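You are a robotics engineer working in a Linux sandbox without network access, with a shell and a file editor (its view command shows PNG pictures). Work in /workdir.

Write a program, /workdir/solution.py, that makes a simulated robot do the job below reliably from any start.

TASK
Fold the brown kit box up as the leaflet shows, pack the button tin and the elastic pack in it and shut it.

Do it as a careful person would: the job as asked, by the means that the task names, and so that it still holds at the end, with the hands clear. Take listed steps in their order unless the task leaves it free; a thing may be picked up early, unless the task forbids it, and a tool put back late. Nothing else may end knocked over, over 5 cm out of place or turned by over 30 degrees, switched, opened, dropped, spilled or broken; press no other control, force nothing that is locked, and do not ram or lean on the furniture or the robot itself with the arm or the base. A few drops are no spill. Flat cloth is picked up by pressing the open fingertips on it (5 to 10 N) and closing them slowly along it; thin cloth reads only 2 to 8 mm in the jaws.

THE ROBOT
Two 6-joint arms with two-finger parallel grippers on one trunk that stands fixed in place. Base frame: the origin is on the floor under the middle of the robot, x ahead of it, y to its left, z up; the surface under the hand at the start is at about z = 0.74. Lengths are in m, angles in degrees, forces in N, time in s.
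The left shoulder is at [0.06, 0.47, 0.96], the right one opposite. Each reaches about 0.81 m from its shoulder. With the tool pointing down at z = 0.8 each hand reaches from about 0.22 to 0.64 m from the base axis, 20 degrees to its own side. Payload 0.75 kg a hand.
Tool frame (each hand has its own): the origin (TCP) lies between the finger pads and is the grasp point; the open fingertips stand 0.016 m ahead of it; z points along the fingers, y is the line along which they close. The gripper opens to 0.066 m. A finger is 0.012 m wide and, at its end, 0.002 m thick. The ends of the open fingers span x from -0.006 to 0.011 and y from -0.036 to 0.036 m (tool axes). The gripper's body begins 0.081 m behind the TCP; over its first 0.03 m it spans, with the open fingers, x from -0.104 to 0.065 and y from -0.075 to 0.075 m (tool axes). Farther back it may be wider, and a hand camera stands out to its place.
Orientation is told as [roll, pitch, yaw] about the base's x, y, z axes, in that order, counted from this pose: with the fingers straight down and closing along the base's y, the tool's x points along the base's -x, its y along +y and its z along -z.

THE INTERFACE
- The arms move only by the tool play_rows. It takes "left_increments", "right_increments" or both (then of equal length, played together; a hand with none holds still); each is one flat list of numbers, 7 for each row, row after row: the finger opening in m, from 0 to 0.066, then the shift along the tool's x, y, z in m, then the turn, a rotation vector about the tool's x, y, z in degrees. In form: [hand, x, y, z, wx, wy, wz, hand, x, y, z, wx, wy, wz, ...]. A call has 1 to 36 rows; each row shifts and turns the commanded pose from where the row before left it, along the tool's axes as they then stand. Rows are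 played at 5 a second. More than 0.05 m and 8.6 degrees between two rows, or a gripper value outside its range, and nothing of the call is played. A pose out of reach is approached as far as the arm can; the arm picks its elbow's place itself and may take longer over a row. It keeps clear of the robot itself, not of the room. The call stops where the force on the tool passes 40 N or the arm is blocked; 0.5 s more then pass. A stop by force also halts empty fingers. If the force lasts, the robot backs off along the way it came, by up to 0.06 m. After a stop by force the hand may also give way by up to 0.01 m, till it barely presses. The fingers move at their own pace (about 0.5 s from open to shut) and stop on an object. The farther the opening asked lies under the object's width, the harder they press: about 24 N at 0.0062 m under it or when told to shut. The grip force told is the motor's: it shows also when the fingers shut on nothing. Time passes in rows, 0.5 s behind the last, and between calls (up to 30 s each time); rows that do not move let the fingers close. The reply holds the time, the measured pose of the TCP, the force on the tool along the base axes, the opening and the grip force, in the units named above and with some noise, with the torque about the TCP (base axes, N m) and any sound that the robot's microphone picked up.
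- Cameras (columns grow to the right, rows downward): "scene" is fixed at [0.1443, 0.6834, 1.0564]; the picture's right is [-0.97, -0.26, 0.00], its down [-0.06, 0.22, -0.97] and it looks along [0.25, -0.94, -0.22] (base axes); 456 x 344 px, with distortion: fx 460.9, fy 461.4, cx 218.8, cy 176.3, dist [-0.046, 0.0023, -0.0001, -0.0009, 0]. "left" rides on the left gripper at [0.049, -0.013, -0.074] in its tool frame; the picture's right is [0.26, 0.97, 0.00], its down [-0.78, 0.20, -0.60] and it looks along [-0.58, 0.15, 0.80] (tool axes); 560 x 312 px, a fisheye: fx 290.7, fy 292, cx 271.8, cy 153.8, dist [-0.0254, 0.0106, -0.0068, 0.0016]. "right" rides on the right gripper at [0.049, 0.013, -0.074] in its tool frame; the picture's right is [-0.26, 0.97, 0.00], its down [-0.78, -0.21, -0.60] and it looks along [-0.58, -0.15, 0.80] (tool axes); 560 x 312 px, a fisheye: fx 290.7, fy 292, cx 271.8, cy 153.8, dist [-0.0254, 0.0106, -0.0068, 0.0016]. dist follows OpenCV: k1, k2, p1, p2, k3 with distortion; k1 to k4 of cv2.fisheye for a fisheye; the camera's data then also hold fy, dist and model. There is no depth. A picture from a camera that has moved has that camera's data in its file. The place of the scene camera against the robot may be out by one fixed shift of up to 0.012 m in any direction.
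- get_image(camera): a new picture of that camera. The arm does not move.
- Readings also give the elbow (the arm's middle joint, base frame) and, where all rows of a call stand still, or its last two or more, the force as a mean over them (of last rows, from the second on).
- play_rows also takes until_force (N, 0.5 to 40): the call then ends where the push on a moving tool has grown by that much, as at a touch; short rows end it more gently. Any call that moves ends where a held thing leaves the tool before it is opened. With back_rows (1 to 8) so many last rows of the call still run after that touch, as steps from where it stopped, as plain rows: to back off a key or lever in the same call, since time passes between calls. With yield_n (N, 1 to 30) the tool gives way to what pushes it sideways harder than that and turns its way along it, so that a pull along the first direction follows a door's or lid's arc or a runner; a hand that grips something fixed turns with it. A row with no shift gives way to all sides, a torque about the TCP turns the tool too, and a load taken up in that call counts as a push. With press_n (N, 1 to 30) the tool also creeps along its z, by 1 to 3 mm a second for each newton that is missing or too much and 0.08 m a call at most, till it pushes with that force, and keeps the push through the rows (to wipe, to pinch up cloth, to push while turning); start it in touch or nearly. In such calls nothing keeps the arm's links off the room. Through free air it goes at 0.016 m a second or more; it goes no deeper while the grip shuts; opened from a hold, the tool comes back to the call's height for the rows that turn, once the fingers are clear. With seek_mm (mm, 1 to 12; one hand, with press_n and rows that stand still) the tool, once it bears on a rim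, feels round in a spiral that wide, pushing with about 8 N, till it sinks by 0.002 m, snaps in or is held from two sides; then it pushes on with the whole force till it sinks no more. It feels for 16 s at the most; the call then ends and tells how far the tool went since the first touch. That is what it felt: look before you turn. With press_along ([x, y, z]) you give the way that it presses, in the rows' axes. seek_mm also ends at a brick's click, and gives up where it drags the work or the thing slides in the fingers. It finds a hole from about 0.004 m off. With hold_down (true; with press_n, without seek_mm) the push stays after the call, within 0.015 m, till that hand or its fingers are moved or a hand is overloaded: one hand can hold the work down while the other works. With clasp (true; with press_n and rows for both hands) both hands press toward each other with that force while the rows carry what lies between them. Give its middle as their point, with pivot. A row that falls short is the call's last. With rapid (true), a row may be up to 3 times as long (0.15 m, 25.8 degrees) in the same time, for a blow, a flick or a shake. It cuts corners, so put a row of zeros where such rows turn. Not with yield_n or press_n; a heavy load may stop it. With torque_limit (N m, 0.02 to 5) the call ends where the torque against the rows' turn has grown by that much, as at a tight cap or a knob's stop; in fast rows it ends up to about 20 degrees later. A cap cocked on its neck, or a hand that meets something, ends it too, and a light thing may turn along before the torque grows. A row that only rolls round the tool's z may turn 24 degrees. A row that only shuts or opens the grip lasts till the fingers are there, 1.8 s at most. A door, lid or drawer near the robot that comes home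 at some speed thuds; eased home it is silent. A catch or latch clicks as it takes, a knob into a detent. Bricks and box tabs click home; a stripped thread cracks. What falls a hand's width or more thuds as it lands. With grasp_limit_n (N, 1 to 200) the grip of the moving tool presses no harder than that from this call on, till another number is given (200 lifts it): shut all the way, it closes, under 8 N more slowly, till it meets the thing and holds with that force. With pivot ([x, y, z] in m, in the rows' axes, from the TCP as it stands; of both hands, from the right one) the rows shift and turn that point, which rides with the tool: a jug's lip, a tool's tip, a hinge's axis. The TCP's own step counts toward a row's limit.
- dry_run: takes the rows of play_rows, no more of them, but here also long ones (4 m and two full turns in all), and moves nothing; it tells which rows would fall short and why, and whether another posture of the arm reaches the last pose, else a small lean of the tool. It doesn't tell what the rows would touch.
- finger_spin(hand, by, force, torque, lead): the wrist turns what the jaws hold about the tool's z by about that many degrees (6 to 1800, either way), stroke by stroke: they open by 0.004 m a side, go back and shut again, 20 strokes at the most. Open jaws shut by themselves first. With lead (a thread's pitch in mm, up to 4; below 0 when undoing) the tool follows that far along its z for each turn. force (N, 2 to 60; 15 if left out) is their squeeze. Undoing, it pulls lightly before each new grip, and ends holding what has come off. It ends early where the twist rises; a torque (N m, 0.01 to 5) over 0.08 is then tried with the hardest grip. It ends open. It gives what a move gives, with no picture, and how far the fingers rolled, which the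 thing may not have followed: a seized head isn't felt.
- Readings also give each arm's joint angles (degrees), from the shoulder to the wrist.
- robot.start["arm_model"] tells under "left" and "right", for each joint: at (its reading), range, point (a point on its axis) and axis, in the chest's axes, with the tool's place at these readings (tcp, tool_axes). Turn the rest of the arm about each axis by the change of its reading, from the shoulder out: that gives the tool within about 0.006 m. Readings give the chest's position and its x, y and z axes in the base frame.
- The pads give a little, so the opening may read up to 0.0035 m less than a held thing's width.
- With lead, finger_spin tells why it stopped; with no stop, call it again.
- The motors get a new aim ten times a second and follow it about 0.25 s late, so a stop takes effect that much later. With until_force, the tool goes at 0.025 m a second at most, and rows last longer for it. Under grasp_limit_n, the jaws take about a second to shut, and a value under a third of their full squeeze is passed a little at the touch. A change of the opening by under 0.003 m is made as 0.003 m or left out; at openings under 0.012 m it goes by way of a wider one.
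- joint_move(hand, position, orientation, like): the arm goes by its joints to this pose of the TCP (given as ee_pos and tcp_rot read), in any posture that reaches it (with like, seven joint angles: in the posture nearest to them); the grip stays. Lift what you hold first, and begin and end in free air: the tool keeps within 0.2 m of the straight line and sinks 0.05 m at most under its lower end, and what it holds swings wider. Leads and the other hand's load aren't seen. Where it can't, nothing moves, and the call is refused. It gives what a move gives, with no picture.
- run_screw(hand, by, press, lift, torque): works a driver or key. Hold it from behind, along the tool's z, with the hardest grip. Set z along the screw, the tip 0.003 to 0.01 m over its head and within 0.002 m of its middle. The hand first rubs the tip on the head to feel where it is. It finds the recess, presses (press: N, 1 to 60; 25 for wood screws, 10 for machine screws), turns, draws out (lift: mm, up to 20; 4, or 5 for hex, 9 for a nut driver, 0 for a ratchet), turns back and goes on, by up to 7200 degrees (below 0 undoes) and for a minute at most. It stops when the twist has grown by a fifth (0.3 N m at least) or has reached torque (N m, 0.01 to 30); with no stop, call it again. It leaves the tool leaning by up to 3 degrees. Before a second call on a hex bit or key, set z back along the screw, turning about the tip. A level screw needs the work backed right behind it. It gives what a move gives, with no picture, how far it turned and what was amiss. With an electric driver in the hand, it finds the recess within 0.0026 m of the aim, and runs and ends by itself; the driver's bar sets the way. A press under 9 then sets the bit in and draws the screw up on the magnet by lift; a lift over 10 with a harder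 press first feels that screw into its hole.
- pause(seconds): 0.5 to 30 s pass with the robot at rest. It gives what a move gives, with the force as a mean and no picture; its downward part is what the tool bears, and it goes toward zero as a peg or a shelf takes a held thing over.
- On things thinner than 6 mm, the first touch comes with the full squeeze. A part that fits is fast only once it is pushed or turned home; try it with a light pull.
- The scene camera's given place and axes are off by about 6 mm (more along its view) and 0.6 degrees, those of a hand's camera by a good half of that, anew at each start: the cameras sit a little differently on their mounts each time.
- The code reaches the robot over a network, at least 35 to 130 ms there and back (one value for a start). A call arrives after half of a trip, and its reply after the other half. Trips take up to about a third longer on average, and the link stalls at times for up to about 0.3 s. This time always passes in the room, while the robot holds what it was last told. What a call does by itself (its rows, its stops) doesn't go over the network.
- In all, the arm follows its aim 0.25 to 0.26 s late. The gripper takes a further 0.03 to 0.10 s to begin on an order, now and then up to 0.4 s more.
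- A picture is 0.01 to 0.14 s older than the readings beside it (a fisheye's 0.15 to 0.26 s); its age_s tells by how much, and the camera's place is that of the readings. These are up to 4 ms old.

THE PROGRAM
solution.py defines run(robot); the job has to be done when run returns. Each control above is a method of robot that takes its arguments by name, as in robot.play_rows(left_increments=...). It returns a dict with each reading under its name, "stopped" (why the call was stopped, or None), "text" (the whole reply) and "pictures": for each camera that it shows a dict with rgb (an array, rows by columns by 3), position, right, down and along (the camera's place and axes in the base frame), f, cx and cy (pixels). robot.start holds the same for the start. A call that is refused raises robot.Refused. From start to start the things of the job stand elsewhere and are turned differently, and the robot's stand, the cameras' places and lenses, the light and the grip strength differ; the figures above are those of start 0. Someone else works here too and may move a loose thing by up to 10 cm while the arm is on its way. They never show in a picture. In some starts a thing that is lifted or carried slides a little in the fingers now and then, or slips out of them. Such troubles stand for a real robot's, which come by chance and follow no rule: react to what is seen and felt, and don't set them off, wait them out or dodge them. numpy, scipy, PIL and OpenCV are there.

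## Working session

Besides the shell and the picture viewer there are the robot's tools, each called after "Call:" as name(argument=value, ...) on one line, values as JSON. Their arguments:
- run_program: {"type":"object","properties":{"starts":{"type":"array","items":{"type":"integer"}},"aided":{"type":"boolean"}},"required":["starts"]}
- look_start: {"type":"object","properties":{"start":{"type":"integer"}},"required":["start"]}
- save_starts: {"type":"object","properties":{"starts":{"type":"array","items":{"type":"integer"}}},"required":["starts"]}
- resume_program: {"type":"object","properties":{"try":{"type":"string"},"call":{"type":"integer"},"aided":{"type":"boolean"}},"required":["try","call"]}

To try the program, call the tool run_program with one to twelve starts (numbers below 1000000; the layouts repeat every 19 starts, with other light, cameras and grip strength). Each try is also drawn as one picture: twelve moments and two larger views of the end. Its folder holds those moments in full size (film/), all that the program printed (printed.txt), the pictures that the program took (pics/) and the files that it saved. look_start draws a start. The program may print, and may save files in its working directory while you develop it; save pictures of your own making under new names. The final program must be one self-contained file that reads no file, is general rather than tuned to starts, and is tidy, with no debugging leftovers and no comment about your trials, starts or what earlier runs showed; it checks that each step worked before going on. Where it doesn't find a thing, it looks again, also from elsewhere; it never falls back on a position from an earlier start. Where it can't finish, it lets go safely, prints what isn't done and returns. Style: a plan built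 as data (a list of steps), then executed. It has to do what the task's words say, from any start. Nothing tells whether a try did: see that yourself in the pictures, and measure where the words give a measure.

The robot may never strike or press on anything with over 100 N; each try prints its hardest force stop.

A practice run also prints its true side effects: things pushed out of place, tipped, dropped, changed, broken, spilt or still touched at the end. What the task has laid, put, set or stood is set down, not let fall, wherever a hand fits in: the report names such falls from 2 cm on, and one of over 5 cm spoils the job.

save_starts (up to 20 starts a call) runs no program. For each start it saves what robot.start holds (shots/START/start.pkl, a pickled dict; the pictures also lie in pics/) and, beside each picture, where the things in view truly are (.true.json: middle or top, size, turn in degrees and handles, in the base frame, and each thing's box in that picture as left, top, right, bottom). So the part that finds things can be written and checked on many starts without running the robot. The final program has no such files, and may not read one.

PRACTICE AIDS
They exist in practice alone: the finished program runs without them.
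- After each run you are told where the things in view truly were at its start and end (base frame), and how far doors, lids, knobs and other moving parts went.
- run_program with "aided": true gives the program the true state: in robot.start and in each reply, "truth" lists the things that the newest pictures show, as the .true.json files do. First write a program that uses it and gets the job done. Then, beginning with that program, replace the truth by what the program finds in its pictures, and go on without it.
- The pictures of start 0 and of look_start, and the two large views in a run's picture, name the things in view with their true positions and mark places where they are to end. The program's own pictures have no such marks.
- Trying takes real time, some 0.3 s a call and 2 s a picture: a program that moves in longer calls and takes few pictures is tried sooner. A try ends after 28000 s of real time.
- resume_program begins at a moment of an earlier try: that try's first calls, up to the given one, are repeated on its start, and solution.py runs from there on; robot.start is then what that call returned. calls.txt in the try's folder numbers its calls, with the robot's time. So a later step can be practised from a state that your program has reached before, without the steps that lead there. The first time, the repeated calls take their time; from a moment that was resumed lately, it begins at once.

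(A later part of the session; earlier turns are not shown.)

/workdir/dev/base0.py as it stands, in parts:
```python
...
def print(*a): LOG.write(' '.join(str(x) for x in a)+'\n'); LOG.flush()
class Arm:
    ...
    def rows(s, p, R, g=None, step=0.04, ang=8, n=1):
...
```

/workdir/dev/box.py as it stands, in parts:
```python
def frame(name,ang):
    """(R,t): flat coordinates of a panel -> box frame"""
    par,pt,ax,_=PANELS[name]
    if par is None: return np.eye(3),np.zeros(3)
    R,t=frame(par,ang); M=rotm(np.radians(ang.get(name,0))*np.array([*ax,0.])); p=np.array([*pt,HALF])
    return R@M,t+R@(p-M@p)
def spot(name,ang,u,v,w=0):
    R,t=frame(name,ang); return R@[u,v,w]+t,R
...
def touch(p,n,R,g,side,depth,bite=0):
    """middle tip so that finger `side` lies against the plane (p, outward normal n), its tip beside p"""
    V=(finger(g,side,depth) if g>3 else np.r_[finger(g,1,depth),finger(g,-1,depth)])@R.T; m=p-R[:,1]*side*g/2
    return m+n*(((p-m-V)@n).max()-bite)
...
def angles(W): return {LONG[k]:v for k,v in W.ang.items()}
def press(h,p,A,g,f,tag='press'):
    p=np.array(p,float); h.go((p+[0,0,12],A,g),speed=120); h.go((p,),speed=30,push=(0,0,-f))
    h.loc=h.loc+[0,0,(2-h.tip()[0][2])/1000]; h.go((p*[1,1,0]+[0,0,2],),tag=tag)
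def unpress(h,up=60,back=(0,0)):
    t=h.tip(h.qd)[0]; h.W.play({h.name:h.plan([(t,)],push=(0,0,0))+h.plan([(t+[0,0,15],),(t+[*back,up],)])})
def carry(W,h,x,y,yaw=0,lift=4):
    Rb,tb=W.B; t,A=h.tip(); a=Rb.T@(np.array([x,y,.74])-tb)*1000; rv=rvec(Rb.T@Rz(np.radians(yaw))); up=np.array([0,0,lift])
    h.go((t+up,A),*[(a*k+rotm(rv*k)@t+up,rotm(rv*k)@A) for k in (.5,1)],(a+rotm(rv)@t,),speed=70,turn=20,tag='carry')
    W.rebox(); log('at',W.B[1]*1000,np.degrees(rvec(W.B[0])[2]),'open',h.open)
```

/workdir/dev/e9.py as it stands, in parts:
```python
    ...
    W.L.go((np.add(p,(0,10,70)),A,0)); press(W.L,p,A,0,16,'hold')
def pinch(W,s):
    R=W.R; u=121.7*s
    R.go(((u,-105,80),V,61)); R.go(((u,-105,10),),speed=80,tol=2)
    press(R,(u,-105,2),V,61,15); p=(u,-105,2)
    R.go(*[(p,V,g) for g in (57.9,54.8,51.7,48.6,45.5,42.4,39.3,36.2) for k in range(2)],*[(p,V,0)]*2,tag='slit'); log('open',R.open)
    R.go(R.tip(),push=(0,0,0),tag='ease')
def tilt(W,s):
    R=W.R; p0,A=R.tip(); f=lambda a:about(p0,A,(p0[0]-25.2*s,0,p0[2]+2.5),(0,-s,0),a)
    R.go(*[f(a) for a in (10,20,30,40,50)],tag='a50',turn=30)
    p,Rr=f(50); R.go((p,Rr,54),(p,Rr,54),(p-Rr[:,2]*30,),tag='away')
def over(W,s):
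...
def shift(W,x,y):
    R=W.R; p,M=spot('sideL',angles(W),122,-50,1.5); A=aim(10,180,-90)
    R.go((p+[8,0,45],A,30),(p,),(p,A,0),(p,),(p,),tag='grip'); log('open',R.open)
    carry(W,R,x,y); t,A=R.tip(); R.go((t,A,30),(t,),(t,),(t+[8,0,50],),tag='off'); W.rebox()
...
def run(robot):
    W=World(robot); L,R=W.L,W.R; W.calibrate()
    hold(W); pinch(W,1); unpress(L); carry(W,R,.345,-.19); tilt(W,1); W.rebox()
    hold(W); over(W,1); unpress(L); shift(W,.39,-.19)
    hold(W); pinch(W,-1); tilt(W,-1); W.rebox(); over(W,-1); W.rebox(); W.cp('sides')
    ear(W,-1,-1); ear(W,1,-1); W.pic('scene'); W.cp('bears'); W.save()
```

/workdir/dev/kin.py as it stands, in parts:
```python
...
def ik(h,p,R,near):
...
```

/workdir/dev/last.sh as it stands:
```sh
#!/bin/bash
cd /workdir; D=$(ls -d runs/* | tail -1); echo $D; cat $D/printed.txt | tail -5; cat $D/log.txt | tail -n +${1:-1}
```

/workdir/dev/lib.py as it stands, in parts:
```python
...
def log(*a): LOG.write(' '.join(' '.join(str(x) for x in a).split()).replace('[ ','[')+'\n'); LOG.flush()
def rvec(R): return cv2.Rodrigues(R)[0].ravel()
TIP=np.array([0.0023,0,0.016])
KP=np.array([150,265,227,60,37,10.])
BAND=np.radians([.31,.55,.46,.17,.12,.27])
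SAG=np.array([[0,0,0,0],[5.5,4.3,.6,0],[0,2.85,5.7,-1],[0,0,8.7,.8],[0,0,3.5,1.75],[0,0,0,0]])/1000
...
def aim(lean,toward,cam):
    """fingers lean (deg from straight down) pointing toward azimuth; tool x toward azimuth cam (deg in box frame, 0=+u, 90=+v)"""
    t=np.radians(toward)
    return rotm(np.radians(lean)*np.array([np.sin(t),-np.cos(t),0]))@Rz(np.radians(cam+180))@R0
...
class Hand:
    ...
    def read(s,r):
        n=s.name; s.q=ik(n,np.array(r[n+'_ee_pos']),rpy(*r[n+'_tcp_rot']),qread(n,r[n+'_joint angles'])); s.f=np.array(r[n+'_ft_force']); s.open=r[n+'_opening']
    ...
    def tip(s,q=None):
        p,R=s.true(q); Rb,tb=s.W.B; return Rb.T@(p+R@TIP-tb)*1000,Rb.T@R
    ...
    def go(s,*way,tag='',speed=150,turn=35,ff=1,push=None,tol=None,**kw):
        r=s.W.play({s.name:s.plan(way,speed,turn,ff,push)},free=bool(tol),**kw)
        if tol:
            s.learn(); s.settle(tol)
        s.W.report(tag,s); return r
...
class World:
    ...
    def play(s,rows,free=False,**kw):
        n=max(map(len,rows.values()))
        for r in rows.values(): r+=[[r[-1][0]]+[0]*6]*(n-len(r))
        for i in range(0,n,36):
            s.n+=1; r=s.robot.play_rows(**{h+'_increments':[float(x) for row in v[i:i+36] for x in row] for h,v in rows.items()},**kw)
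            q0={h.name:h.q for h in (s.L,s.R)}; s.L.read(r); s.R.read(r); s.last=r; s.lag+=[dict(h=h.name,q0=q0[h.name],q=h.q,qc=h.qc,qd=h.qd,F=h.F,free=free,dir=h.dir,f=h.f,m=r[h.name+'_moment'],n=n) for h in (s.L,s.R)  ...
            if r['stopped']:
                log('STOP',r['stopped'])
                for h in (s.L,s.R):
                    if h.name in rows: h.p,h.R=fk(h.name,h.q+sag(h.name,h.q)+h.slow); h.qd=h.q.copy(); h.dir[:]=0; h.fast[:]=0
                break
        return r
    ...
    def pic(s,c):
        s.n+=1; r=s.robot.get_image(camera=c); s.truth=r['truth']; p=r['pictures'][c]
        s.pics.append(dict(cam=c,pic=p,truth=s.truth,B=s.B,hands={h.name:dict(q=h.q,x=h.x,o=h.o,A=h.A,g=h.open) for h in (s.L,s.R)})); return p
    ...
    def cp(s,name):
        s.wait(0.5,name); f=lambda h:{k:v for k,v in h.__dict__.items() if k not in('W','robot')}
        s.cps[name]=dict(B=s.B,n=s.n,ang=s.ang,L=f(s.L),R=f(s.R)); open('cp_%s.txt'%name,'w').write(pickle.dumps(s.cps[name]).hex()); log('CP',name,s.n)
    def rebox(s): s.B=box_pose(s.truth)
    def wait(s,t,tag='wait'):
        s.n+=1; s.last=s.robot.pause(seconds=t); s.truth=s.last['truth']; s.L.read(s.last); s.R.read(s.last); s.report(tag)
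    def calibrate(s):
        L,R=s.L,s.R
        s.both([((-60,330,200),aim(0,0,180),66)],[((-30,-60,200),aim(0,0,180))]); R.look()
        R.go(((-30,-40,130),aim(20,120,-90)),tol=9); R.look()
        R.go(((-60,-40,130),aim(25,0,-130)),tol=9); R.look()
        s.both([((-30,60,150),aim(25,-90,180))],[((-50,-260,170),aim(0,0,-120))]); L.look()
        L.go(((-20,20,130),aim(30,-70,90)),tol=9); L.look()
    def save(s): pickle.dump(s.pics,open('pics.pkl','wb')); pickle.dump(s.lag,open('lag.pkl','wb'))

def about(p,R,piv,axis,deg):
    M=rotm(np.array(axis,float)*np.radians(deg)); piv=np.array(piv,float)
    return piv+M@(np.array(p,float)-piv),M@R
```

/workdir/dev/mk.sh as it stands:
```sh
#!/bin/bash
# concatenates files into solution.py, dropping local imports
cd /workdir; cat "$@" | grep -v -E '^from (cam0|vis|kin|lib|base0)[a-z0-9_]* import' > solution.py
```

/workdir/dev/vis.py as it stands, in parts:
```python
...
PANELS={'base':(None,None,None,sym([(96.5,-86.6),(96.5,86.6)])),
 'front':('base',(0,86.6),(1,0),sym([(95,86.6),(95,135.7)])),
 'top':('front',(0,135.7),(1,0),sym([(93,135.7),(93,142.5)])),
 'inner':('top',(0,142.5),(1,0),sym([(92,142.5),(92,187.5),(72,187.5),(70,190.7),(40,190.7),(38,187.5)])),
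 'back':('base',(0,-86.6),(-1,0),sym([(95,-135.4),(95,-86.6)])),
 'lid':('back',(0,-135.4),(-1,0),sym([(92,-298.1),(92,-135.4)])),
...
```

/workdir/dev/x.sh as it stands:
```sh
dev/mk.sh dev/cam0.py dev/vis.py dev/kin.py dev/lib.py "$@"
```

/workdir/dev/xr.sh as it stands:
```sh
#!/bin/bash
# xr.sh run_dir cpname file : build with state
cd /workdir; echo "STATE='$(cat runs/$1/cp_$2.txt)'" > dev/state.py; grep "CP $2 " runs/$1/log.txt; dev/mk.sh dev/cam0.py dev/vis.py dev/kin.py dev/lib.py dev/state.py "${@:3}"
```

Call:
run_program(starts=[6], aided=true)

```text
start 6: the program ran to its end; ended at 115 s after 55 calls; force stops 0; side effects: kit box is still touched; picture: runs/025_start6/film.png
truly, at the start (base frame, m): brown kit box middle [0.377, -0.12, 0.741], turned 161.0 degrees; button tin middle [0.428, 0.218, 0.755], turned 29.0 degrees; brown kit box inside top [0.377, -0.122, 0.743], turned 161.0 degrees; elastic pack middle [0.393, 0.294, 0.755], turned 20.0 degrees; notions tray middle [0.411, 0.256, 0.746], turned 25.0 degrees; brown kit box right side middle [0.262, -0.082, 0.741], turned to 0.0 degrees (shut 90.0, open 0.0); brown kit box front wall middle [0.412, -0.015, 0.741], turned to -0.0 degrees (shut 90.0, open 0.0); brown kit box right front ear middle [0.298, 0.025, 0.741], turned to -0.0 degrees (shut 90.0, open 0.0); brown kit box wall top middle [0.421, 0.011, 0.741], turned to -0.0 degrees (shut 90.0, open 0.0); brown kit box back wall middle [0.342, -0.226, 0.741], turned to -0.0 degrees (shut 90.0, open 0.0); brown kit box inner wall middle [0.43, 0.037, 0.741], turned to -0.0 degrees (shut 90.0, open 0.0); brown kit box right back ear middle [0.227, -0.187, 0.741], turned to 0.0 degrees (shut 90.0, open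 0.0); brown kit box left side middle [0.492, -0.159, 0.741], turned to 0.0 degrees (shut 90.0, open 0.0); brown kit box left front ear middle [0.528, -0.052, 0.741], turned to -0.0 degrees (shut 90.0, open 0.0); brown kit box left back ear middle [0.457, -0.264, 0.741], turned to 0.0 degrees (shut 90.0, open 0.0); brown kit box lid middle [0.308, -0.326, 0.741], turned to -0.0 degrees (shut 90.0, open 0.0)
truly, at the end (base frame, m): brown kit box middle [0.374, -0.119, 0.741], turned 160.0 degrees; button tin middle [0.428, 0.218, 0.755], turned 29.0 degrees; brown kit box inside top [0.373, -0.121, 0.743], turned 160.0 degrees; elastic pack middle [0.393, 0.294, 0.755], turned 20.0 degrees; brown kit box front wall middle [0.411, -0.015, 0.741], turned to 0.0 degrees (shut 90.0, open 0.0); brown kit box wall top middle [0.42, 0.012, 0.742], turned to -0.0 degrees (shut 90.0, open 0.0); brown kit box inner wall middle [0.43, 0.037, 0.742], turned to -0.0 degrees (shut 90.0, open 0.0); brown kit box left front ear middle [0.525, -0.054, 0.742], turned to 0.1 degrees (shut 90.0, open 0.0); brown kit box right front ear middle [0.298, 0.027, 0.742], turned to -0.0 degrees (shut 90.0, open 0.0); brown kit box left side middle [0.488, -0.16, 0.741], turned to 0.0 degrees (shut 90.0, open 0.0); brown kit box right side middle [0.259, -0.078, 0.742], turned to 0.2 degrees (shut 90.0, open 0.0); brown kit box back wall middle [0.336, -0.224, 0.741], turned to 0.0 degrees (shut 90.0, open 0.0); brown kit box left back ear middle [0.45, -0.264, 0.742], turned to 0.0 degrees (shut 90.0, open 0.0); brown kit box right back ear middle [0.222, -0.183, 0.742], turned to 0.2 degrees (shut 90.0, open 0.0); brown kit box lid middle [0.3, -0.324, 0.741], turned to -0.0 degrees (shut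 90.0, open 0.0); brown kit box left lid wing middle [0.404, -0.364, 0.742], turned to 0.2 degrees (shut 90.0, open 0.0)
truly, parts that move: brown kit box right side turns from 90 (shut) to 0 (open) degrees: 0 at the start, 0 to 0.3 on the way, 0.2 at the end; brown kit box front wall turns from 90 (shut) to 0 (open) degrees: -0 at the start, -0 to -0 on the way, 0 at the end; brown kit box right front ear turns from 90 (shut) to 0 (open) degrees: -0 at the start, -0 to -0 on the way, -0 at the end; brown kit box wall top turns from 90 (shut) to 0 (open) degrees: -0 at the start, -0 to -0 on the way, -0 at the end; brown kit box back wall turns from 90 (shut) to 0 (open) degrees: -0 at the start, -0 to 0.1 on the way, 0 at the end; brown kit box inner wall turns from 90 (shut) to 0 (open) degrees: -0 at the start, -0 to -0 on the way, -0 at the end; brown kit box right back ear turns from 90 (shut) to 0 (open) degrees: 0 at the start, 0 to 0.3 on the way, 0.2 at the end; brown kit box left side turns from 90 (shut) to 0 (open) degrees: 0 at the start, 0 to 0.1 on the way, 0 at the end
```

```bash
cd /workdir; dev/last.sh 6 | head -70
```

```text
runs/025_start6
hold l[1 54 2] e[1 -1 0] f[9 -10 7] m[-16 2 1] box 0 0 z0 y0 t0
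press r[121 -107 2] e[-1 -2 0] f[-1 -1 22] m[-2 83 17] box -1 1 z0 y1 t0
slit r[121 -106 2] e[0 -1 0] f[1 2 23] m[-29 20 13] box -2 0 z0 y0 t0
open 0.0
ease r[121 -106 3] e[0 0 0] f[4 4 -2] m[2 0 -6] box -2 0 z0 y0 t0
carry r[142 -134 2] e[0 4 -1] f[0 0 3] m[-3 10 -14] box -2 0 z0 y0 t0
at [375. -119. 740.] -18.99999999999998 open 0.0
a50 r[138 -130 21] e[2 4 -1] f[2 2 3] m[7 18 6] box 0 0 z0 y0 t0
away r[115 -131 39] e[1 3 -2] f[5 4 -7] m[16 8 6] box -2 -1 z1 y-1 t0
hold l[1 54 2] e[1 -1 0] f[0 1 17] m[3 9 -5] box 0 0 z0 y0 t0
out r[123 -61 3] e[-2 -1 -2] f[-6 -2 2] m[-7 5 -5] box 0 0 z0 y0 t0
138 r[43 -58 27] e[1 2 1] f[3 0 4] m[-7 8 9] box 0 0 z0 y0 t0
wait box 0 0 z0 y0 t0
back r[87 -58 63] e[-1 2 -2] f[2 1 -5] m[6 -8 -10] box 0 0 z0 y0 t0
grip r[121 -47 4] e[-1 3 2] f[0 0 3] m[1 8 6] box 0 0 z0 y0 t0
open 0.0
carry r[172 -61 6] e[2 3 3] f[-12 -6 3] m[-2 11 -8] box 0 0 z0 y0 t0
at [373. -119. 740.] -19.999999999999993 open 0.0
off r[180 -60 53] e[0 1 -3] f[0 0 -5] m[13 -10 8] box 0 0 z0 y0 t0
hold l[1 54 2] e[1 -1 0] f[-6 6 18] m[-14 2 8] box 0 0 z0 y0 t0
press r[-102 42 260] e[20 147 258] f[-8 -12 -8] m[8 -9 1] box 1 0 z0 y0 t0
slit r[-101 43 256] e[21 148 254] f[-4 -7 -6] m[8 -7 2] box 1 0 z0 y0 t0
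open 0.0
ease r[-102 43 264] e[0 0 8] f[-2 -3 -2] m[5 -11 7] box 1 0 z0 y0 t0
LIMIT right [55.9 43.3 11.7 15.2 127.8 -5.1] [-101.6 42.9 268.6]
```

```bash
cd /workdir; cat > dev/e10.py <<'E'
V=aim(0,0,-90); HOLD=aim(40,-75,180)
def hold(W,p=(0,55,3),A=HOLD):
    W.L.go((np.add(p,(0,10,70)),A,0)); press(W.L,p,A,0,16,'hold')
def pinch(W,s,off=0,f=12,du=0):
    R=W.R; u=(118.5+du)*s; T=lambda a:aim(a+off,90+90*s,-90); R.loc[:]=0
    R.go(((u,-105,30),T(2.5),62),((u,-105,10),),speed=100,tol=2.5)
    p=(u,-105,2); R.go((p,),speed=30,push=(0,0,-f),tag='down'); log('tilt',np.degrees(R.tip()[1][2,1]))
    R.go(*[(p,T(2.5),g) for g in (58.9,55.8,52.7,49.6,46.5) for k in range(2)],tag='g46'); log('open',R.open,np.degrees(R.tip()[1][2,1]))
    R.go((p,T(1.5)),(p,T(.3)),(p,),*[(p,None,g) for g in (43.4,43.4,43.4,40.3,40.3,40.3,37.2,37.2,0,0)],tag='slit'); log('open',R.open,np.degrees(R.tip()[1][2,1]))
    R.go((p,None,62),(p,),push=(0,0,0))
    R.go(((u,-105,30),)); W.rebox()
def run(robot):
    W=World(robot); L,R=W.L,W.R; W.calibrate(); W.cp('cal')
    R.go(((118,-105,80),V,62))
    for off in (0,-1.5,1.5): log('--nohold',off); pinch(W,1,off)
    hold(W)
    for off in (0,-1.5,1.5): log('--',off); pinch(W,1,off)
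E
dev/x.sh dev/box.py dev/e10.py
```

```text
(no output)
```

Call:
run_program(starts=[6], aided=true)

```text
start 6: the program ran to its end; ended at 113 s after 53 calls; force stops 0; side effects: kit box is still touched; picture: runs/026_start6/film.png
truly, at the start (base frame, m): brown kit box middle [0.377, -0.12, 0.741], turned 161.0 degrees; button tin middle [0.428, 0.218, 0.755], turned 29.0 degrees; brown kit box inside top [0.377, -0.122, 0.743], turned 161.0 degrees; elastic pack middle [0.393, 0.294, 0.755], turned 20.0 degrees; notions tray middle [0.411, 0.256, 0.746], turned 25.0 degrees; brown kit box right side middle [0.262, -0.082, 0.741], turned to 0.0 degrees (shut 90.0, open 0.0); brown kit box front wall middle [0.412, -0.015, 0.741], turned to -0.0 degrees (shut 90.0, open 0.0); brown kit box right front ear middle [0.298, 0.025, 0.741], turned to -0.0 degrees (shut 90.0, open 0.0); brown kit box wall top middle [0.421, 0.011, 0.741], turned to -0.0 degrees (shut 90.0, open 0.0); brown kit box back wall middle [0.342, -0.226, 0.741], turned to -0.0 degrees (shut 90.0, open 0.0); brown kit box inner wall middle [0.43, 0.037, 0.741], turned to -0.0 degrees (shut 90.0, open 0.0); brown kit box right back ear middle [0.227, -0.187, 0.741], turned to 0.0 degrees (shut 90.0, open 0.0); brown kit box left side middle [0.492, -0.159, 0.741], turned to 0.0 degrees (shut 90.0, open 0.0); brown kit box left front ear middle [0.528, -0.052, 0.741], turned to -0.0 degrees (shut 90.0, open 0.0); brown kit box left back ear middle [0.457, -0.264, 0.741], turned to 0.0 degrees (shut 90.0, open 0.0); brown kit box lid middle [0.308, -0.326, 0.741], turned to -0.0 degrees (shut 90.0, open 0.0)
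truly, at the end (base frame, m): brown kit box middle [0.333, -0.105, 0.741], turned 150.0 degrees; button tin middle [0.428, 0.218, 0.755], turned 29.0 degrees; brown kit box inside top [0.332, -0.106, 0.743], turned 150.0 degrees; elastic pack middle [0.393, 0.294, 0.755], turned 20.0 degrees; brown kit box left back ear middle [0.383, -0.261, 0.742], turned to 0.5 degrees (shut 90.0, open 0.0); brown kit box front wall middle [0.388, -0.008, 0.742], turned to 0.2 degrees (shut 90.0, open 0.0); brown kit box wall top middle [0.402, 0.016, 0.742], turned to 0.0 degrees (shut 90.0, open 0.0); brown kit box inner wall middle [0.416, 0.04, 0.742], turned to 0.0 degrees (shut 90.0, open 0.0); brown kit box left side middle [0.438, -0.165, 0.742], turned to 1.1 degrees (shut 90.0, open 0.0); brown kit box left front ear middle [0.494, -0.068, 0.742], turned to 0.2 degrees (shut 90.0, open 0.0); brown kit box back wall middle [0.277, -0.201, 0.741], turned to 0.0 degrees (shut 90.0, open 0.0); brown kit box left lid wing middle [0.319, -0.351, 0.742], turned to 0.2 degrees (shut 90.0, open 0.0); brown kit box right front ear middle [0.284, 0.053, 0.742], turned to 0.2 degrees (shut 90.0, open 0.0); brown kit box right side middle [0.228, -0.045, 0.742], turned to 0.1 degrees (shut 90.0, open 0.0); brown kit box lid middle [0.225, -0.293, 0.741], turned to -0.0 degrees (shut 90.0, open 0.0); brown kit box right back ear middle [0.173, -0.141, 0.742], turned to 0.2 degrees (shut 90.0, open 0.0)
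truly, parts that move: brown kit box right side turns from 90 (shut) to 0 (open) degrees: 0 at the start, 0 to 0.1 on the way, 0.1 at the end; brown kit box front wall turns from 90 (shut) to 0 (open) degrees: -0 at the start, -0 to 0.2 on the way, 0.2 at the end; brown kit box right front ear turns from 90 (shut) to 0 (open) degrees: -0 at the start, -0 to 0.2 on the way, 0.2 at the end; brown kit box wall top turns from 90 (shut) to 0 (open) degrees: -0 at the start, -0 to -0 on the way, 0 at the end; brown kit box back wall turns from 90 (shut) to 0 (open) degrees: -0 at the start, -0 to 0.1 on the way, 0 at the end; brown kit box inner wall turns from 90 (shut) to 0 (open) degrees: -0 at the start, -0 to -0 on the way, 0 at the end; brown kit box right back ear turns from 90 (shut) to 0 (open) degrees: 0 at the start, 0 to 0.2 on the way, 0.2 at the end; brown kit box left side turns from 90 (shut) to 0 (open) degrees: 0 at the start, -0.1 to 1.9 on the way, 1.1 at the end
```

```bash
cd /workdir; dev/last.sh 6 | head -70
```

```text
runs/026_start6
cal box 0 0 z0 y0 t0
CP cal 11
--nohold 0
down r[118 -106 0] e[0 -1 -2] f[-4 -1 16] m[10 -2 6] box 0 0 z0 y0 t0
tilt 2.585864781240233
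g46 r[119 -106 0] e[1 -1 -2] f[-1 0 16] m[5 22 10] box 1 -1 z0 y0 t0 sL=1
open 0.05 2.6836821873592602
slit r[119 -107 -1] e[0 -2 -3] f[7 2 6] m[-3 36 13] box -2 -1 z0 y0 t0 sL=1
open 0.0422 0.283310674424709
--nohold -1.5
down r[118 -103 1] e[0 2 -1] f[-1 -1 15] m[1 47 -3] box 0 0 z0 y0 t0 sL=1
tilt 1.0648166598218975
g46 r[116 -103 1] e[-2 2 -1] f[-2 -3 16] m[16 27 15] box -2 0 z0 y0 t0 sL=2
open 0.0475 1.3545643699609868
slit r[116 -104 0] e[-2 1 -2] f[7 3 7] m[-13 32 0] box -4 -0 z0 y0 t0 sL=2
open 0.0422 -1.1288113701838889
--nohold 1.5
down r[118 -105 1] e[0 0 -1] f[-1 0 17] m[-28 -22 -17] box 0 0 z1 y0 t0 sL=1
tilt 4.2367823067887045
g46 r[124 -106 0] e[6 -1 -2] f[0 -1 11] m[-8 -29 12] box 0 0 z0 y1 t0 sL=1
open 0.047 3.5495662551724982
slit r[119 -108 -1] e[1 -3 -3] f[0 -1 3] m[10 -24 -3] box -2 -2 z1 y0 t0
open 0.0422 1.8596850001479872
hold l[2 54 2] e[2 -1 0] f[7 -7 9] m[-11 15 2] box 0 0 z0 y0 t0
-- 0
down r[117 -106 0] e[-1 -1 -2] f[-4 -3 14] m[-8 -26 -10] box -0 1 z0 y0 t0
tilt 2.650023509112384
g46 r[117 -106 0] e[-1 -1 -2] f[-2 -3 15] m[3 23 0] box -1 1 z0 y0 t0
open 0.0498 2.7557827315559287
slit r[118 -106 -1] e[-1 -1 -3] f[6 2 5] m[3 32 17] box -2 0 z0 y-1 t0
open 0.0422 0.2570966010387998
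-- -1.5
down r[117 -106 1] e[-1 -1 -1] f[-3 -2 16] m[24 38 4] box 0 0 z0 y0 t0
tilt 1.3377264327285012
g46 r[117 -107 1] e[-2 -2 -1] f[1 0 19] m[-1 59 -6] box -1 0 z0 y-1 t0 beL=1 sL=1
open 0.0483 1.4403583875254033
slit r[118 -108 1] e[-1 -3 -1] f[1 0 4] m[14 -14 -9] box -1 0 z0 y-1 t0 beL=1 sL=2
open 0.0424 -1.2494163878539086
-- 1.5
down r[120 -106 1] e[1 -1 -1] f[-3 -1 14] m[-26 -56 -9] box 0 0 z0 y0 t0 beL=1 sL=1
tilt 4.009044866827298
g46 r[125 -107 0] e[6 -2 -2] f[0 -1 11] m[-13 -44 8] box 0 -1 z0 y1 t0 beL=1 sL=1
open 0.0475 3.5221948590171457
slit r[123 -107 -1] e[5 -2 -3] f[8 1 2] m[12 10 13] box 0 -1 z0 y1 t0 sL=1
open 0.0422 1.4210176465441
```

```bash
cd /workdir
python3 - <<'E'
s=open('/workdir/dev/e9.py').read()
a=s.index('def pinch'); b=s.index('def tilt')
s=s[:a]+'''def pinch(W,s):
    R=W.R; u=118.5*s; T=lambda a:aim(a,90+90*s,-90); R.loc[:]=0
    R.go(((u,-105,80),T(2.5),62)); R.go(((u,-105,10),),speed=100,tol=2.5)
    p=(u,-105,2); R.go((p,),speed=30,push=(0,0,-12),tag='down')
    R.go(*[(p,T(2.5),g) for g in (58.9,55.8,52.7,49.6,46.5) for k in range(2)],(p,T(1.5)),(p,T(.3)),(p,),*[(p,None,g) for g in (43.4,43.4,43.4,40.3,40.3,40.3,37.2,37.2,0,0)],tag='slit'); log('open',R.open)
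    assert .04<R.open<.045
    R.go(R.tip(),push=(0,0,0),tag='ease')
'''+s[b:]
s=s.replace("hold(W); pinch(W,1); unpress(L); carry","L.go(((0,100,120),HOLD,0)); pinch(W,1); carry").replace("W=World(robot); L,R=W.L,W.R; W.calibrate()","W=World(robot); L,R=W.L,W.R")
s=s.replace("hold(W); pinch(W,-1); tilt(W,-1); W.rebox(); over","pinch(W,-1); tilt(W,-1); W.rebox(); hold(W); over").replace("(p,Rr,54),(p,Rr,54)","(p,Rr,48),(p,Rr,48)")
s=s.replace("tag='grip'); log('open',R.open)","tag='grip'); log('open',R.open); assert R.open>.0005")
open('/workdir/dev/e9.py','w').write(s)
E
dev/xr.sh 026_start6 cal dev/box.py dev/e9.py
```

```text
CP cal 11
```

Call:
resume_program(try="026_start6", call=11, aided=true)

```text
start 6: the program ran to its end; ended at 158 s after 55 calls; force stops 0; side effects: kit box is still touched; picture: runs/027_start6/film.png
truly, at the start (base frame, m): brown kit box middle [0.377, -0.12, 0.741], turned 161.0 degrees; button tin middle [0.428, 0.218, 0.755], turned 29.0 degrees; brown kit box inside top [0.377, -0.122, 0.743], turned 161.0 degrees; elastic pack middle [0.393, 0.294, 0.755], turned 20.0 degrees; notions tray middle [0.411, 0.256, 0.746], turned 25.0 degrees; brown kit box right side middle [0.262, -0.082, 0.741], turned to 0.0 degrees (shut 90.0, open 0.0); brown kit box front wall middle [0.412, -0.015, 0.741], turned to -0.0 degrees (shut 90.0, open 0.0); brown kit box right front ear middle [0.298, 0.025, 0.741], turned to -0.0 degrees (shut 90.0, open 0.0); brown kit box wall top middle [0.421, 0.011, 0.741], turned to -0.0 degrees (shut 90.0, open 0.0); brown kit box back wall middle [0.342, -0.226, 0.741], turned to -0.0 degrees (shut 90.0, open 0.0); brown kit box inner wall middle [0.43, 0.037, 0.741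], turned to -0.0 degrees (shut 90.0, open 0.0); brown kit box right back ear middle [0.227, -0.187, 0.741], turned to 0.0 degrees (shut 90.0, open 0.0); brown kit box left side middle [0.492, -0.159, 0.741], turned to 0.0 degrees (shut 90.0, open 0.0); brown kit box left front ear middle [0.528, -0.052, 0.741], turned to -0.0 degrees (shut 90.0, open 0.0); brown kit box left back ear middle [0.457, -0.264, 0.741], turned to 0.0 degrees (shut 90.0, open 0.0); brown kit box lid middle [0.308, -0.326, 0.741], turned to -0.0 degrees (shut 90.0, open 0.0)
truly, at the end (base frame, m): brown kit box middle [0.408, -0.185, 0.741], turned -175.0 degrees; button tin middle [0.428, 0.218, 0.755], turned 29.0 degrees; brown kit box inside top [0.408, -0.187, 0.743], turned -175.0 degrees; elastic pack middle [0.393, 0.294, 0.755], turned 20.0 degrees; brown kit box front wall middle [0.398, -0.074, 0.742], turned to 0.9 degrees (shut 90.0, open 0.0); brown kit box left back ear middle [0.502, -0.26, 0.777], turned to 90.3 degrees (shut 90.0, open 0.0); brown kit box wall top middle [0.395, -0.047, 0.742], turned to 0.2 degrees (shut 90.0, open 0.0); brown kit box left side middle [0.518, -0.175, 0.762], turned to 56.2 degrees (shut 90.0, open 0.0); brown kit box inner wall middle [0.393, -0.019, 0.743], turned to 0.0 degrees (shut 90.0, open 0.0); brown kit box right front ear middle [0.297, -0.082, 0.766], turned to -1.2 degrees (shut 90.0, open 0.0); brown kit box left front ear middle [0.508, -0.063, 0.762], turned to 0.1 degrees (shut 90.0, open 0.0); brown kit box right side middle [0.307, -0.194, 0.766], turned to 79.9 degrees (shut 90.0, open 0.0); brown kit box back wall middle [0.418, -0.296, 0.742], turned to 0.1 degrees (shut 90.0, open 0.0); brown kit box left lid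 wing middle [0.538, -0.395, 0.742], turned to 0.2 degrees (shut 90.0, open 0.0); brown kit box right back ear middle [0.318, -0.304, 0.766], turned to 2.2 degrees (shut 90.0, open 0.0); brown kit box lid middle [0.427, -0.402, 0.742], turned to -0.1 degrees (shut 90.0, open 0.0)
truly, parts that move: brown kit box right side turns from 90 (shut) to 0 (open) degrees: 0 at the start, 0 to 138.2 on the way, 79.9 at the end; brown kit box front wall turns from 90 (shut) to 0 (open) degrees: -0 at the start, -0 to 1.7 on the way, 0.9 at the end; brown kit box right front ear turns from 90 (shut) to 0 (open) degrees: -0 at the start, -7.5 to 0.4 on the way, -1.2 at the end; brown kit box wall top turns from 90 (shut) to 0 (open) degrees: -0 at the start, -0 to 0.2 on the way, 0.2 at the end; brown kit box back wall turns from 90 (shut) to 0 (open) degrees: -0 at the start, -7.5 to 0.1 on the way, 0.1 at the end; brown kit box inner wall turns from 90 (shut) to 0 (open) degrees: -0 at the start, -0 to -0 on the way, 0 at the end; brown kit box right back ear turns from 90 (shut) to 0 (open) degrees: 0 at the start, -7.5 to 17 on the way, 2.2 at the end; brown kit box left side turns from 90 (shut) to 0 (open) degrees: 0 at the start, -0.2 to 110.8 on the way, 56.2 at the end
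```

```bash
cd /workdir; dev/last.sh | head -70
```

```text
runs/027_start6
down r[117 -105 0] e[-2 0 -2] f[4 4 11] m[-28 -23 -11] box 0 0 z0 y0 t0
slit r[115 -109 -1] e[-3 -4 -3] f[1 -1 2] m[17 -8 -7] box -5 -3 z0 y0 t0
open 0.0422
ease r[115 -109 -1] e[-1 -1 0] f[-3 -2 2] m[10 -10 5] box -5 -3 z1 y0 t0
carry r[138 -140 0] e[1 3 1] f[1 2 4] m[-6 13 -18] box -10 -79 z1 y19 t0
at [342. -191. 740.] 0.0 open 0.0422
a50 r[116 -105 18] e[4 1 -1] f[2 -1 5] m[7 30 15] box 7 3 z1 y-2 t0 beL=-3 sL=50
away r[94 -106 38] e[4 0 -1] f[4 2 -9] m[-4 -11 -4] box -6 3 z1 y-2 t0 beL=1 sL=22
hold l[0 56 2] e[0 1 0] f[6 -9 8] m[-31 -21 12] box -0 1 z0 y0 t0 beL=1 sL=22
out r[121 -62 2] e[-4 -2 -3] f[-8 -3 3] m[-9 10 -6] box -1 1 z0 y0 t0 beL=1 sL=22
138 r[53 -61 30] e[11 -1 4] f[6 -1 7] m[-5 -17 9] box -8 1 z0 y-3 t0 beL=1 sL=107
wait box -8 1 z0 y-3 t0 beL=1 sL=111
back r[88 -58 63] e[0 2 -2] f[-1 0 -4] m[7 -9 -3] box -8 1 z0 y-3 t0 beL=1 sL=63
grip r[114 -48 32] e[6 2 8] f[4 1 11] m[-22 24 -4] box -13 -4 z0 y0 t0 beL=1 sL=47
open 0.004
carry r[170 -40 38] e[1 4 6] f[-11 -3 8] m[-6 22 -6] box 49 -3 z0 y3 t0 beL=1 sL=58
at [385. -193. 740.] 0.9999999999999002 open 0.0029
off r[127 -42 85] e[0 1 -3] f[-1 0 -5] m[0 -10 8] box 0 0 z0 y0 t0 beL=1 sL=58
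down r[-117 -105 1] e[1 0 -1] f[-1 0 22] m[-14 -27 -1] box 0 0 z0 y0 t0 beL=1 sL=58
slit r[-120 -105 -1] e[-1 0 -3] f[-6 -2 16] m[1 -26 -10] box 4 1 z1 y0 t0 beL=1 sL=58 sR=1
open 0.0422
ease r[-119 -105 -1] e[0 0 0] f[-8 -4 14] m[-8 -22 -9] box 4 1 z1 y0 t0 beL=1 sL=58 sR=2
a50 r[-110 -103 20] e[2 2 0] f[-8 -2 4] m[-2 -39 6] box 5 4 z1 y0 t0 beL=1 sL=58 sR=51
away r[-88 -104 38] e[1 0 0] f[-2 0 -4] m[13 -11 -2] box 18 5 z1 y2 t0 beL=1 beR=1 sL=58 sR=22
hold l[0 55 2] e[0 0 0] f[-1 2 17] m[-30 -13 12] box -1 0 z0 y0 t0 beL=1 beR=1 sL=58 sR=22
out r[-125 -61 4] e[0 -1 -1] f[1 0 3] m[-9 10 10] box -1 0 z0 y0 t0 beL=1 beR=1 sL=58 sR=22
138 r[-48 -60 26] e[-6 0 0] f[-12 -8 8] m[6 11 -5] box 0 0 z0 y0 t0 beL=1 beR=-2 feR=-2 sL=58 sR=136
wait box 0 0 z0 y0 t0 beL=1 beR=-8 feR=-8 sL=58 sR=138
back r[-88 -60 63] e[-1 0 -2] f[0 -1 -5] m[7 -5 4] box 0 0 z0 y0 t0 beL=1 beR=-1 feR=-1 sL=58 sR=80
sides box 0 0 z0 y0 t0 beL=1 beR=-1 feR=-1 sL=58 sR=80
CP sides 52
ear r[-121 -121 27] e[0 -1 -2] f[1 2 3] m[-10 5 -6] box 0 0 z0 y0 t0 beL=1 beR=-1 feR=-1 sL=58 sR=80
90 r[-100 -106 35] e[-6 -10 -4] f[-9 -12 4] m[-13 6 -10] box 5 2 z3 y2 t2 B=-8 F=2 Lid=6 beL=1 beR=17 feR=-1 sL=58 sR=117
150 r[-101 -56 35] e[-1 -2 -2] f[-6 -8 3] m[1 2 7] box 5 3 z0 y2 t0 F=1 beL=1 beR=2 feR=-1 sL=58 sR=110
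pinch r[-99 -48 31] e[1 0 -2] f[-5 -7 3] m[10 0 5] box 5 3 z0 y2 t0 F=1 beL=1 beR=2 feR=-1 sL=58 sR=91
open 0.0
up r[-101 -46 77] e[-1 2 -1] f[-1 0 -6] m[8 -7 -11] box 6 3 z0 y2 t0 F=1 beL=1 beR=2 feR=-1 sL=58 sR=80
ear r[141 -116 26] e[8 3 10] f[-3 -1 8] m[-5 4 10] box 5 3 z0 y2 t0 F=1 beR=2 feR=-1 sL=48 sR=80
90 r[114 -98 51] e[3 -2 3] f[-11 -7 3] m[5 -2 11] box 5 3 z0 y2 t0 F=1 beL=72 beR=2 feR=-1 sL=73 sR=80
150 r[118 -55 44] e[2 -1 4] f[-11 -7 2] m[-4 -13 13] box 5 3 z0 y2 t0 F=1 beL=140 beR=2 feR=-1 sL=60 sR=80
pinch r[122 -51 42] e[11 -3 13] f[3 -2 10] m[-10 8 13] box 5 3 z0 y2 t0 F=1 beL=172 beR=2 feR=-1 sL=58 sR=80
open 0.0
up r[111 -46 73] e[0 2 -2] f[2 0 -6] m[10 -8 5] box 5 3 z0 y2 t0 F=1 beL=90 beR=2 feR=-1 sL=56 sR=80
bears box 5 3 z0 y2 t0 F=1 beL=90 beR=2 feR=-1 sL=56 sR=80
CP bears 66
```

```bash
cd /workdir
python3 - <<'E'
s=open('/workdir/dev/lib.py').read()
s=s.replace("""            s.n+=1; r=s.robot.play_rows(""","""            if n>2:
                s.n+=1; tx=s.robot.dry_run(**{h+'_increments':[float(x) for row in v[i:i+36] for x in row] for h,v in rows.items()})['text']
                if 'short' in tx: log('SHORT',tx[:40],tx[tx.find('('):][:100])
            s.n+=1; r=s.robot.play_rows(""")
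open('/workdir/dev/lib.py','w').write(s)
s=open('/workdir/dev/box.py').read()
s+='''
def lay(name,ang,u,v,A,g=0,side=0,bite=0):
    """middle tip so that the finger (side 0: both) lies against the panel's outer face with its tip over (u, v)"""
    R,t=frame(name,ang); d=np.repeat(np.arange(0,70,2.),10); k=np.tile(np.repeat(np.linspace(0,1,5),2),35); o=np.tile([0,1],175)
    P=np.concatenate([np.c_[(-4.9-.364*d)*(1-k)+(4.9+.23*d)*k,sd*(g/2+np.where(o,2+.364*d,.087*d)),-d] for sd in ((side,) if side else (-1,1))])
    m=np.array([u,v,0.])-R.T@A[:,1]*side*g/2; Q=m+P@(R.T@A).T; poly=np.float32(PANELS[name][3])
    ins=np.array([cv2.pointPolygonTest(poly,(float(a),float(b)),False)>=0 for a,b in Q[:,:2]])
    m[2]-=Q[ins,2].max()-bite
    return R@m+t
'''
open('/workdir/dev/box.py','w').write(s)
E
cat > dev/e11.py <<'E'
V=aim(0,0,-90); HOLD={'left':((0,55,3),aim(40,-75,90)),'right':((0,-50,3),aim(35,80,-90))}
def hold(h):
    p,A=HOLD[h.name]; h.go((np.array(p)-A[:,2]*40+[0,0,50],A,0)); press(h,p,A,0,22,'hold')
def pinch(W,s):
    R=W.R; u=118.5*s; T=lambda a:aim(a,90+90*s,-90); R.loc[:]=0
    R.go(((u,-105,80),T(2.5),62)); R.go(((u,-105,10),),speed=100,tol=2.5)
    p=(u,-105,2); R.go((p,),speed=30,push=(0,0,-12),tag='down')
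    R.go(*[(p,T(2.5),g) for g in (58.9,55.8,52.7,49.6,46.5) for k in range(2)],(p,T(1.5)),(p,T(.3)),(p,),*[(p,None,g) for g in (43.4,43.4,43.4,40.3,40.3,40.3,37.2,37.2,0,0)],tag='slit'); log('open',R.open)
    assert .04<R.open<.045
    R.go(R.tip(),push=(0,0,0))
def tilt(W,s):
    R=W.R; p0,A=R.tip(); f=lambda a:about(p0,A,(p0[0]-25.2*s,0,p0[2]+2.5),(0,-s,0),a)
    R.go(*[f(a) for a in (10,20,30,40,50)],tag='a50',turn=30)
    p,Rr=f(50); R.go((p,Rr,46),(p,Rr,46),(p-Rr[:,2]*20+[0,0,12],),tag='away')
def over(W,s):
    R=W.R; n='side'+'RL'[s>0]; A=aim(30,90,-90); sd=np.sign(A[0,1])*s
    def f(a,g=46):
        e,M=spot(n,{n:a},s*145.5,-20)
        if a<=90: return touch(e-[0,0,12],np.array([s,0,0.]),A,g,sd,12,2),A,g
        e,M=spot(n,{n:a},s*135,-20); return touch(e,-M[:,2],A,g,sd,0,3),A,g
    a0=f(20)[0]+[9*s,0,2]
    R.go((a0+[0,0,40],A,46),(a0,),tag='out')
    R.go(*[f(a) for a in (20,30,40,50,60,75,90,105,120,130,138)],speed=60,tag='138')
    W.wait(4)
    R.go(f(125),f(110),f(91),f(70),(f(70)[0]+[0,0,35],),speed=100,tag='back')
def shift(W,x,y):
    R=W.R; p,M=spot('sideL',angles(W),125,-50,1.5); A=aim(8,180,-90)
    R.go((p+[8,0,45],A,30),(p,),(p,A,0),(p,),(p,),tag='grip'); log('open',R.open); assert R.open>.0005
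    carry(W,R,x,y); t,A=R.tip(); R.go((t,A,30),(t,),(t,),(t+[8,0,50],),tag='off'); W.rebox()
def ear(W,s,e):
    h=W.L if e>0 else W.R; A=aim(45,-80,90) if e>0 else aim(45,90,-90)
    n=('fear' if e>0 else 'bear')+'RL'[s>0]; ang=angles(W)
    f=lambda a,bite=2:(lay(n,{**ang,n:a},s*111,e*(83.2+(44 if a<60 else 40)),A,bite=bite),)
    a0=f(0,-8)[0]
    h.go((a0+[4*s,25*e,55],A,0)); h.go((a0+[0,25*e,5],),(a0,),speed=100,tag='ear')
    h.go(*[f(a) for a in (0,15,30,45)],tag='45',speed=60)
    h.go(*[f(a) for a in (60,75,90,105,120,135,150)],tag='150',speed=60)
    W.wait(3)
    h.go(f(130),f(110),f(90),f(70),(f(70)[0]+[0,10*e,55],),tag='back',speed=100)
def run(robot):
    W=World(robot); L,R=W.L,W.R
    L.go(((0,120,120),HOLD['left'][1],0)); pinch(W,1); carry(W,R,.345,-.19); tilt(W,1); W.rebox()
    hold(L); over(W,1); unpress(L,back=(0,40)); shift(W,.39,-.19)
    pinch(W,-1); tilt(W,-1); W.rebox(); hold(L); over(W,-1); W.rebox(); W.cp('sides')
    ear(W,-1,-1); ear(W,1,-1); W.rebox(); unpress(L,80,(0,60)); hold(R); ear(W,1,1); ear(W,-1,1); W.pic('scene'); W.cp('ears'); W.save()
E
dev/xr.sh 026_start6 cal dev/box.py dev/e11.py
```

```text
CP cal 11
```

Call:
resume_program(try="026_start6", call=11, aided=true)

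```text
start 6: the program crashed; ended at 67 s after 39 calls; force stops 0; side effects: none; picture: runs/028_start6/film.png
truly, at the start (base frame, m): brown kit box middle [0.377, -0.12, 0.741], turned 161.0 degrees; button tin middle [0.428, 0.218, 0.755], turned 29.0 degrees; brown kit box inside top [0.377, -0.122, 0.743], turned 161.0 degrees; elastic pack middle [0.393, 0.294, 0.755], turned 20.0 degrees; notions tray middle [0.411, 0.256, 0.746], turned 25.0 degrees; brown kit box right side middle [0.262, -0.082, 0.741], turned to 0.0 degrees (shut 90.0, open 0.0); brown kit box front wall middle [0.412, -0.015, 0.741], turned to -0.0 degrees (shut 90.0, open 0.0); brown kit box right front ear middle [0.298, 0.025, 0.741], turned to -0.0 degrees (shut 90.0, open 0.0); brown kit box wall top middle [0.421, 0.011, 0.741], turned to -0.0 degrees (shut 90.0, open 0.0); brown kit box back wall middle [0.342, -0.226, 0.741], turned to -0.0 degrees (shut 90.0, open 0.0); brown kit box inner wall middle [0.43, 0.037, 0.741], turned to -0.0 degrees (shut 90.0, open 0.0); brown kit box right back ear middle [0.227, -0.187, 0.741], turned to 0.0 degrees (shut 90.0, open 0.0); brown kit box left side middle [0.492, -0.159, 0.741], turned to 0.0 degrees (shut 90.0, open 0.0); brown kit box left front ear middle [0.528, -0.052, 0.741], turned to -0.0 degrees (shut 90.0, open 0.0); brown kit box left back ear middle [0.457, -0.264, 0.741], turned to 0.0 degrees (shut 90.0, open 0.0); brown kit box lid middle [0.308, -0.326, 0.741], turned to -0.0 degrees (shut 90.0, open 0.0)
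truly, at the end (base frame, m): brown kit box middle [0.341, -0.183, 0.741], turned 178.0 degrees; button tin middle [0.428, 0.218, 0.755], turned 29.0 degrees; brown kit box inside top [0.341, -0.185, 0.743], turned 178.0 degrees; elastic pack middle [0.393, 0.294, 0.755], turned 20.0 degrees; brown kit box left back ear middle [0.456, -0.298, 0.751], turned to 0.9 degrees (shut 90.0, open 0.0); brown kit box front wall middle [0.346, -0.072, 0.742], turned to 0.1 degrees (shut 90.0, open 0.0); brown kit box wall top middle [0.347, -0.044, 0.742], turned to 0.0 degrees (shut 90.0, open 0.0); brown kit box inner wall middle [0.348, -0.017, 0.742], turned to 0.0 degrees (shut 90.0, open 0.0); brown kit box left side middle [0.461, -0.188, 0.75], turned to 21.0 degrees (shut 90.0, open 0.0); brown kit box back wall middle [0.337, -0.294, 0.741], turned to -0.0 degrees (shut 90.0, open 0.0); brown kit box left front ear middle [0.465, -0.075, 0.75], turned to 0.0 degrees (shut 90.0, open 0.0); brown kit box right front ear middle [0.225, -0.066, 0.742], turned to 0.3 degrees (shut 90.0, open 0.0); brown kit box left lid wing middle [0.444, -0.408, 0.742], turned to 0.2 degrees (shut 90.0, open 0.0); brown kit box right side middle [0.22, -0.179, 0.742], turned to 0.4 degrees (shut 90.0, open 0.0); brown kit box lid middle [0.333, -0.4, 0.741], turned to 0.0 degrees (shut 90.0, open 0.0); brown kit box right back ear middle [0.216, -0.289, 0.742], turned to 0.4 degrees (shut 90.0, open 0.0)
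truly, parts that move: brown kit box right side turns from 90 (shut) to 0 (open) degrees: 0 at the start, 0 to 0.4 on the way, 0.4 at the end; brown kit box front wall turns from 90 (shut) to 0 (open) degrees: -0 at the start, -0 to 0.1 on the way, 0.1 at the end; brown kit box right front ear turns from 90 (shut) to 0 (open) degrees: -0 at the start, -0 to 0.3 on the way, 0.3 at the end; brown kit box wall top turns from 90 (shut) to 0 (open) degrees: -0 at the start, -0 to -0 on the way, 0 at the end; brown kit box back wall turns from 90 (shut) to 0 (open) degrees: -0 at the start, -0.2 to -0 on the way, -0 at the end; brown kit box inner wall turns from 90 (shut) to 0 (open) degrees: -0 at the start, -0 to -0 on the way, 0 at the end; brown kit box right back ear turns from 90 (shut) to 0 (open) degrees: 0 at the start, 0 to 0.5 on the way, 0.4 at the end; brown kit box left side turns from 90 (shut) to 0 (open) degrees: 0 at the start, 0 to 50.2 on the way, 21 at the end
Traceback (most recent call last):
  File "solution.py", line 381, in run
    hold(L); over(W,1); unpress(L,back=(0,40)); shift(W,.39,-.19)
                                                ~~~~~^^^^^^^^^^^^
  File "solution.py", line 366, in shift
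    R.go((p+[8,0,45],A,30),(p,),(p,A,0),(p,),(p,),tag='grip'); log('open',R.open); assert R.open>.0005
                                                                                          ^^^^^^^^^^^^
AssertionError
```

```bash
cd /workdir; dev/last.sh | head -70
```

```text
runs/028_start6
                                                ~~~~~^^^^^^^^^^^^
  File "solution.py", line 366, in shift
    R.go((p+[8,0,45],A,30),(p,),(p,A,0),(p,),(p,),tag='grip'); log('open',R.open); assert R.open>.0005
                                                                                          ^^^^^^^^^^^^
AssertionError
down r[118 -107 0] e[-1 -2 -2] f[5 1 9] m[-1 41 -4] box 0 -1 z0 y0 t0
slit r[117 -109 0] e[-1 -4 -2] f[0 -1 2] m[13 -8 -9] box -4 -1 z0 y0 t0 sL=1
open 0.0422
carry r[139 -140 0] e[1 2 0] f[-1 2 5] m[-5 17 -14] box -9 -78 z0 y19 t0
at [343. -191. 740.] 0.0 open 0.0422
a50 r[116 -105 19] e[3 2 0] f[3 1 5] m[19 35 -14] box 8 4 z1 y-2 t0 beL=-3 sL=50
away r[100 -106 43] e[3 1 -1] f[4 3 -7] m[2 -12 -5] box 1 4 z1 y-2 t0 beL=1 sL=21
hold l[-1 58 2] e[-1 3 0] f[7 -11 14] m[-38 -41 9] box -2 4 z0 y0 t0 beL=1 sL=21
SHORT right hand would fall short: row 4, 5, 6 (row 4: the arm can't take that pose from this posture; short by 0.004 m and 3.0 degrees; another po
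out r[114 -71 45] e[-13 -51 38] f[-4 -2 2] m[-7 1 -9] box -2 4 z0 y0 t0 beL=1 sL=21
138 r[34 -54 21] e[-11 -34 -7] f[2 1 3] m[-1 10 7] box -3 4 z0 y0 t0 beL=1 sL=21
wait box -3 4 z0 y0 t0 beL=1 sL=21
back r[55 -46 83] e[-35 -26 13] f[2 0 -5] m[11 -1 -1] box -3 4 z0 y0 t0 beL=1 sL=21
grip r[102 -94 49] e[-21 -44 37] f[-1 0 2] m[-2 10 3] box -3 4 z0 y0 t0 beL=1 sL=21
open 0.0
```

```bash
cd /workdir/dev; cat runs 2>/dev/null; python3 - <<'E'
import pickle,numpy as np,os
os.chdir('/tmp')
import sys; sys.path.insert(0,'/workdir/dev')
from lib import *
s=pickle.load(open('/workdir/shots/6/start.pkl','rb')); 
for j in s['arm_model']['right']['joints']: print(j)
d=pickle.loads(bytes.fromhex(open('/workdir/runs/026_start6/cp_cal.txt').read())); q=d['R']['q']; print(np.degrees(q),np.degrees(d['R']['x'][:6]))
def Q(p,A,near,h='right'): return ik(h,np.array(p)-A@TIP,A,near)
for p,A in [((.46,-.295,.74),aim(0,0,-90)),((.46,-.295,.76),aim(50,0,-90)),((.47,-.21,.785),aim(30,90,-90)),((.47,-.21,.745),aim(30,90,-90))]:
    q=Q(p,A,q); print(np.degrees(q))
E
grep -n "" /workdir/runs/028_start6/calls.txt | sed -n 25,45p | cut -c1-200
```

```text
25:25 34.0 s dry_run
26:26 35.4 s play_rows
27:27 35.4 s dry_run
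28:28 37.6 s play_rows
29:29 37.6 s dry_run
30:30 40.8 s play_rows
31:31 40.8 s dry_run
32:32 42.6 s play_rows
33:33 42.6 s dry_run
34:34 44.8 s play_rows
35:35 44.8 s dry_run
36:36 46.8 s play_rows
37:37 46.8 s dry_run
38:38 49.1 s play_rows
39:39 49.8 s play_rows
40:40 49.9 s dry_run
41:41 51.4 s play_rows
42:42 51.5 s dry_run
43:43 54.6 s play_rows
44:44 59.2 s pause
45:45 59.2 s dry_runTraceback (most recent call last):
  File "<stdin>", line 6, in <module>
KeyError: 'joints'
```

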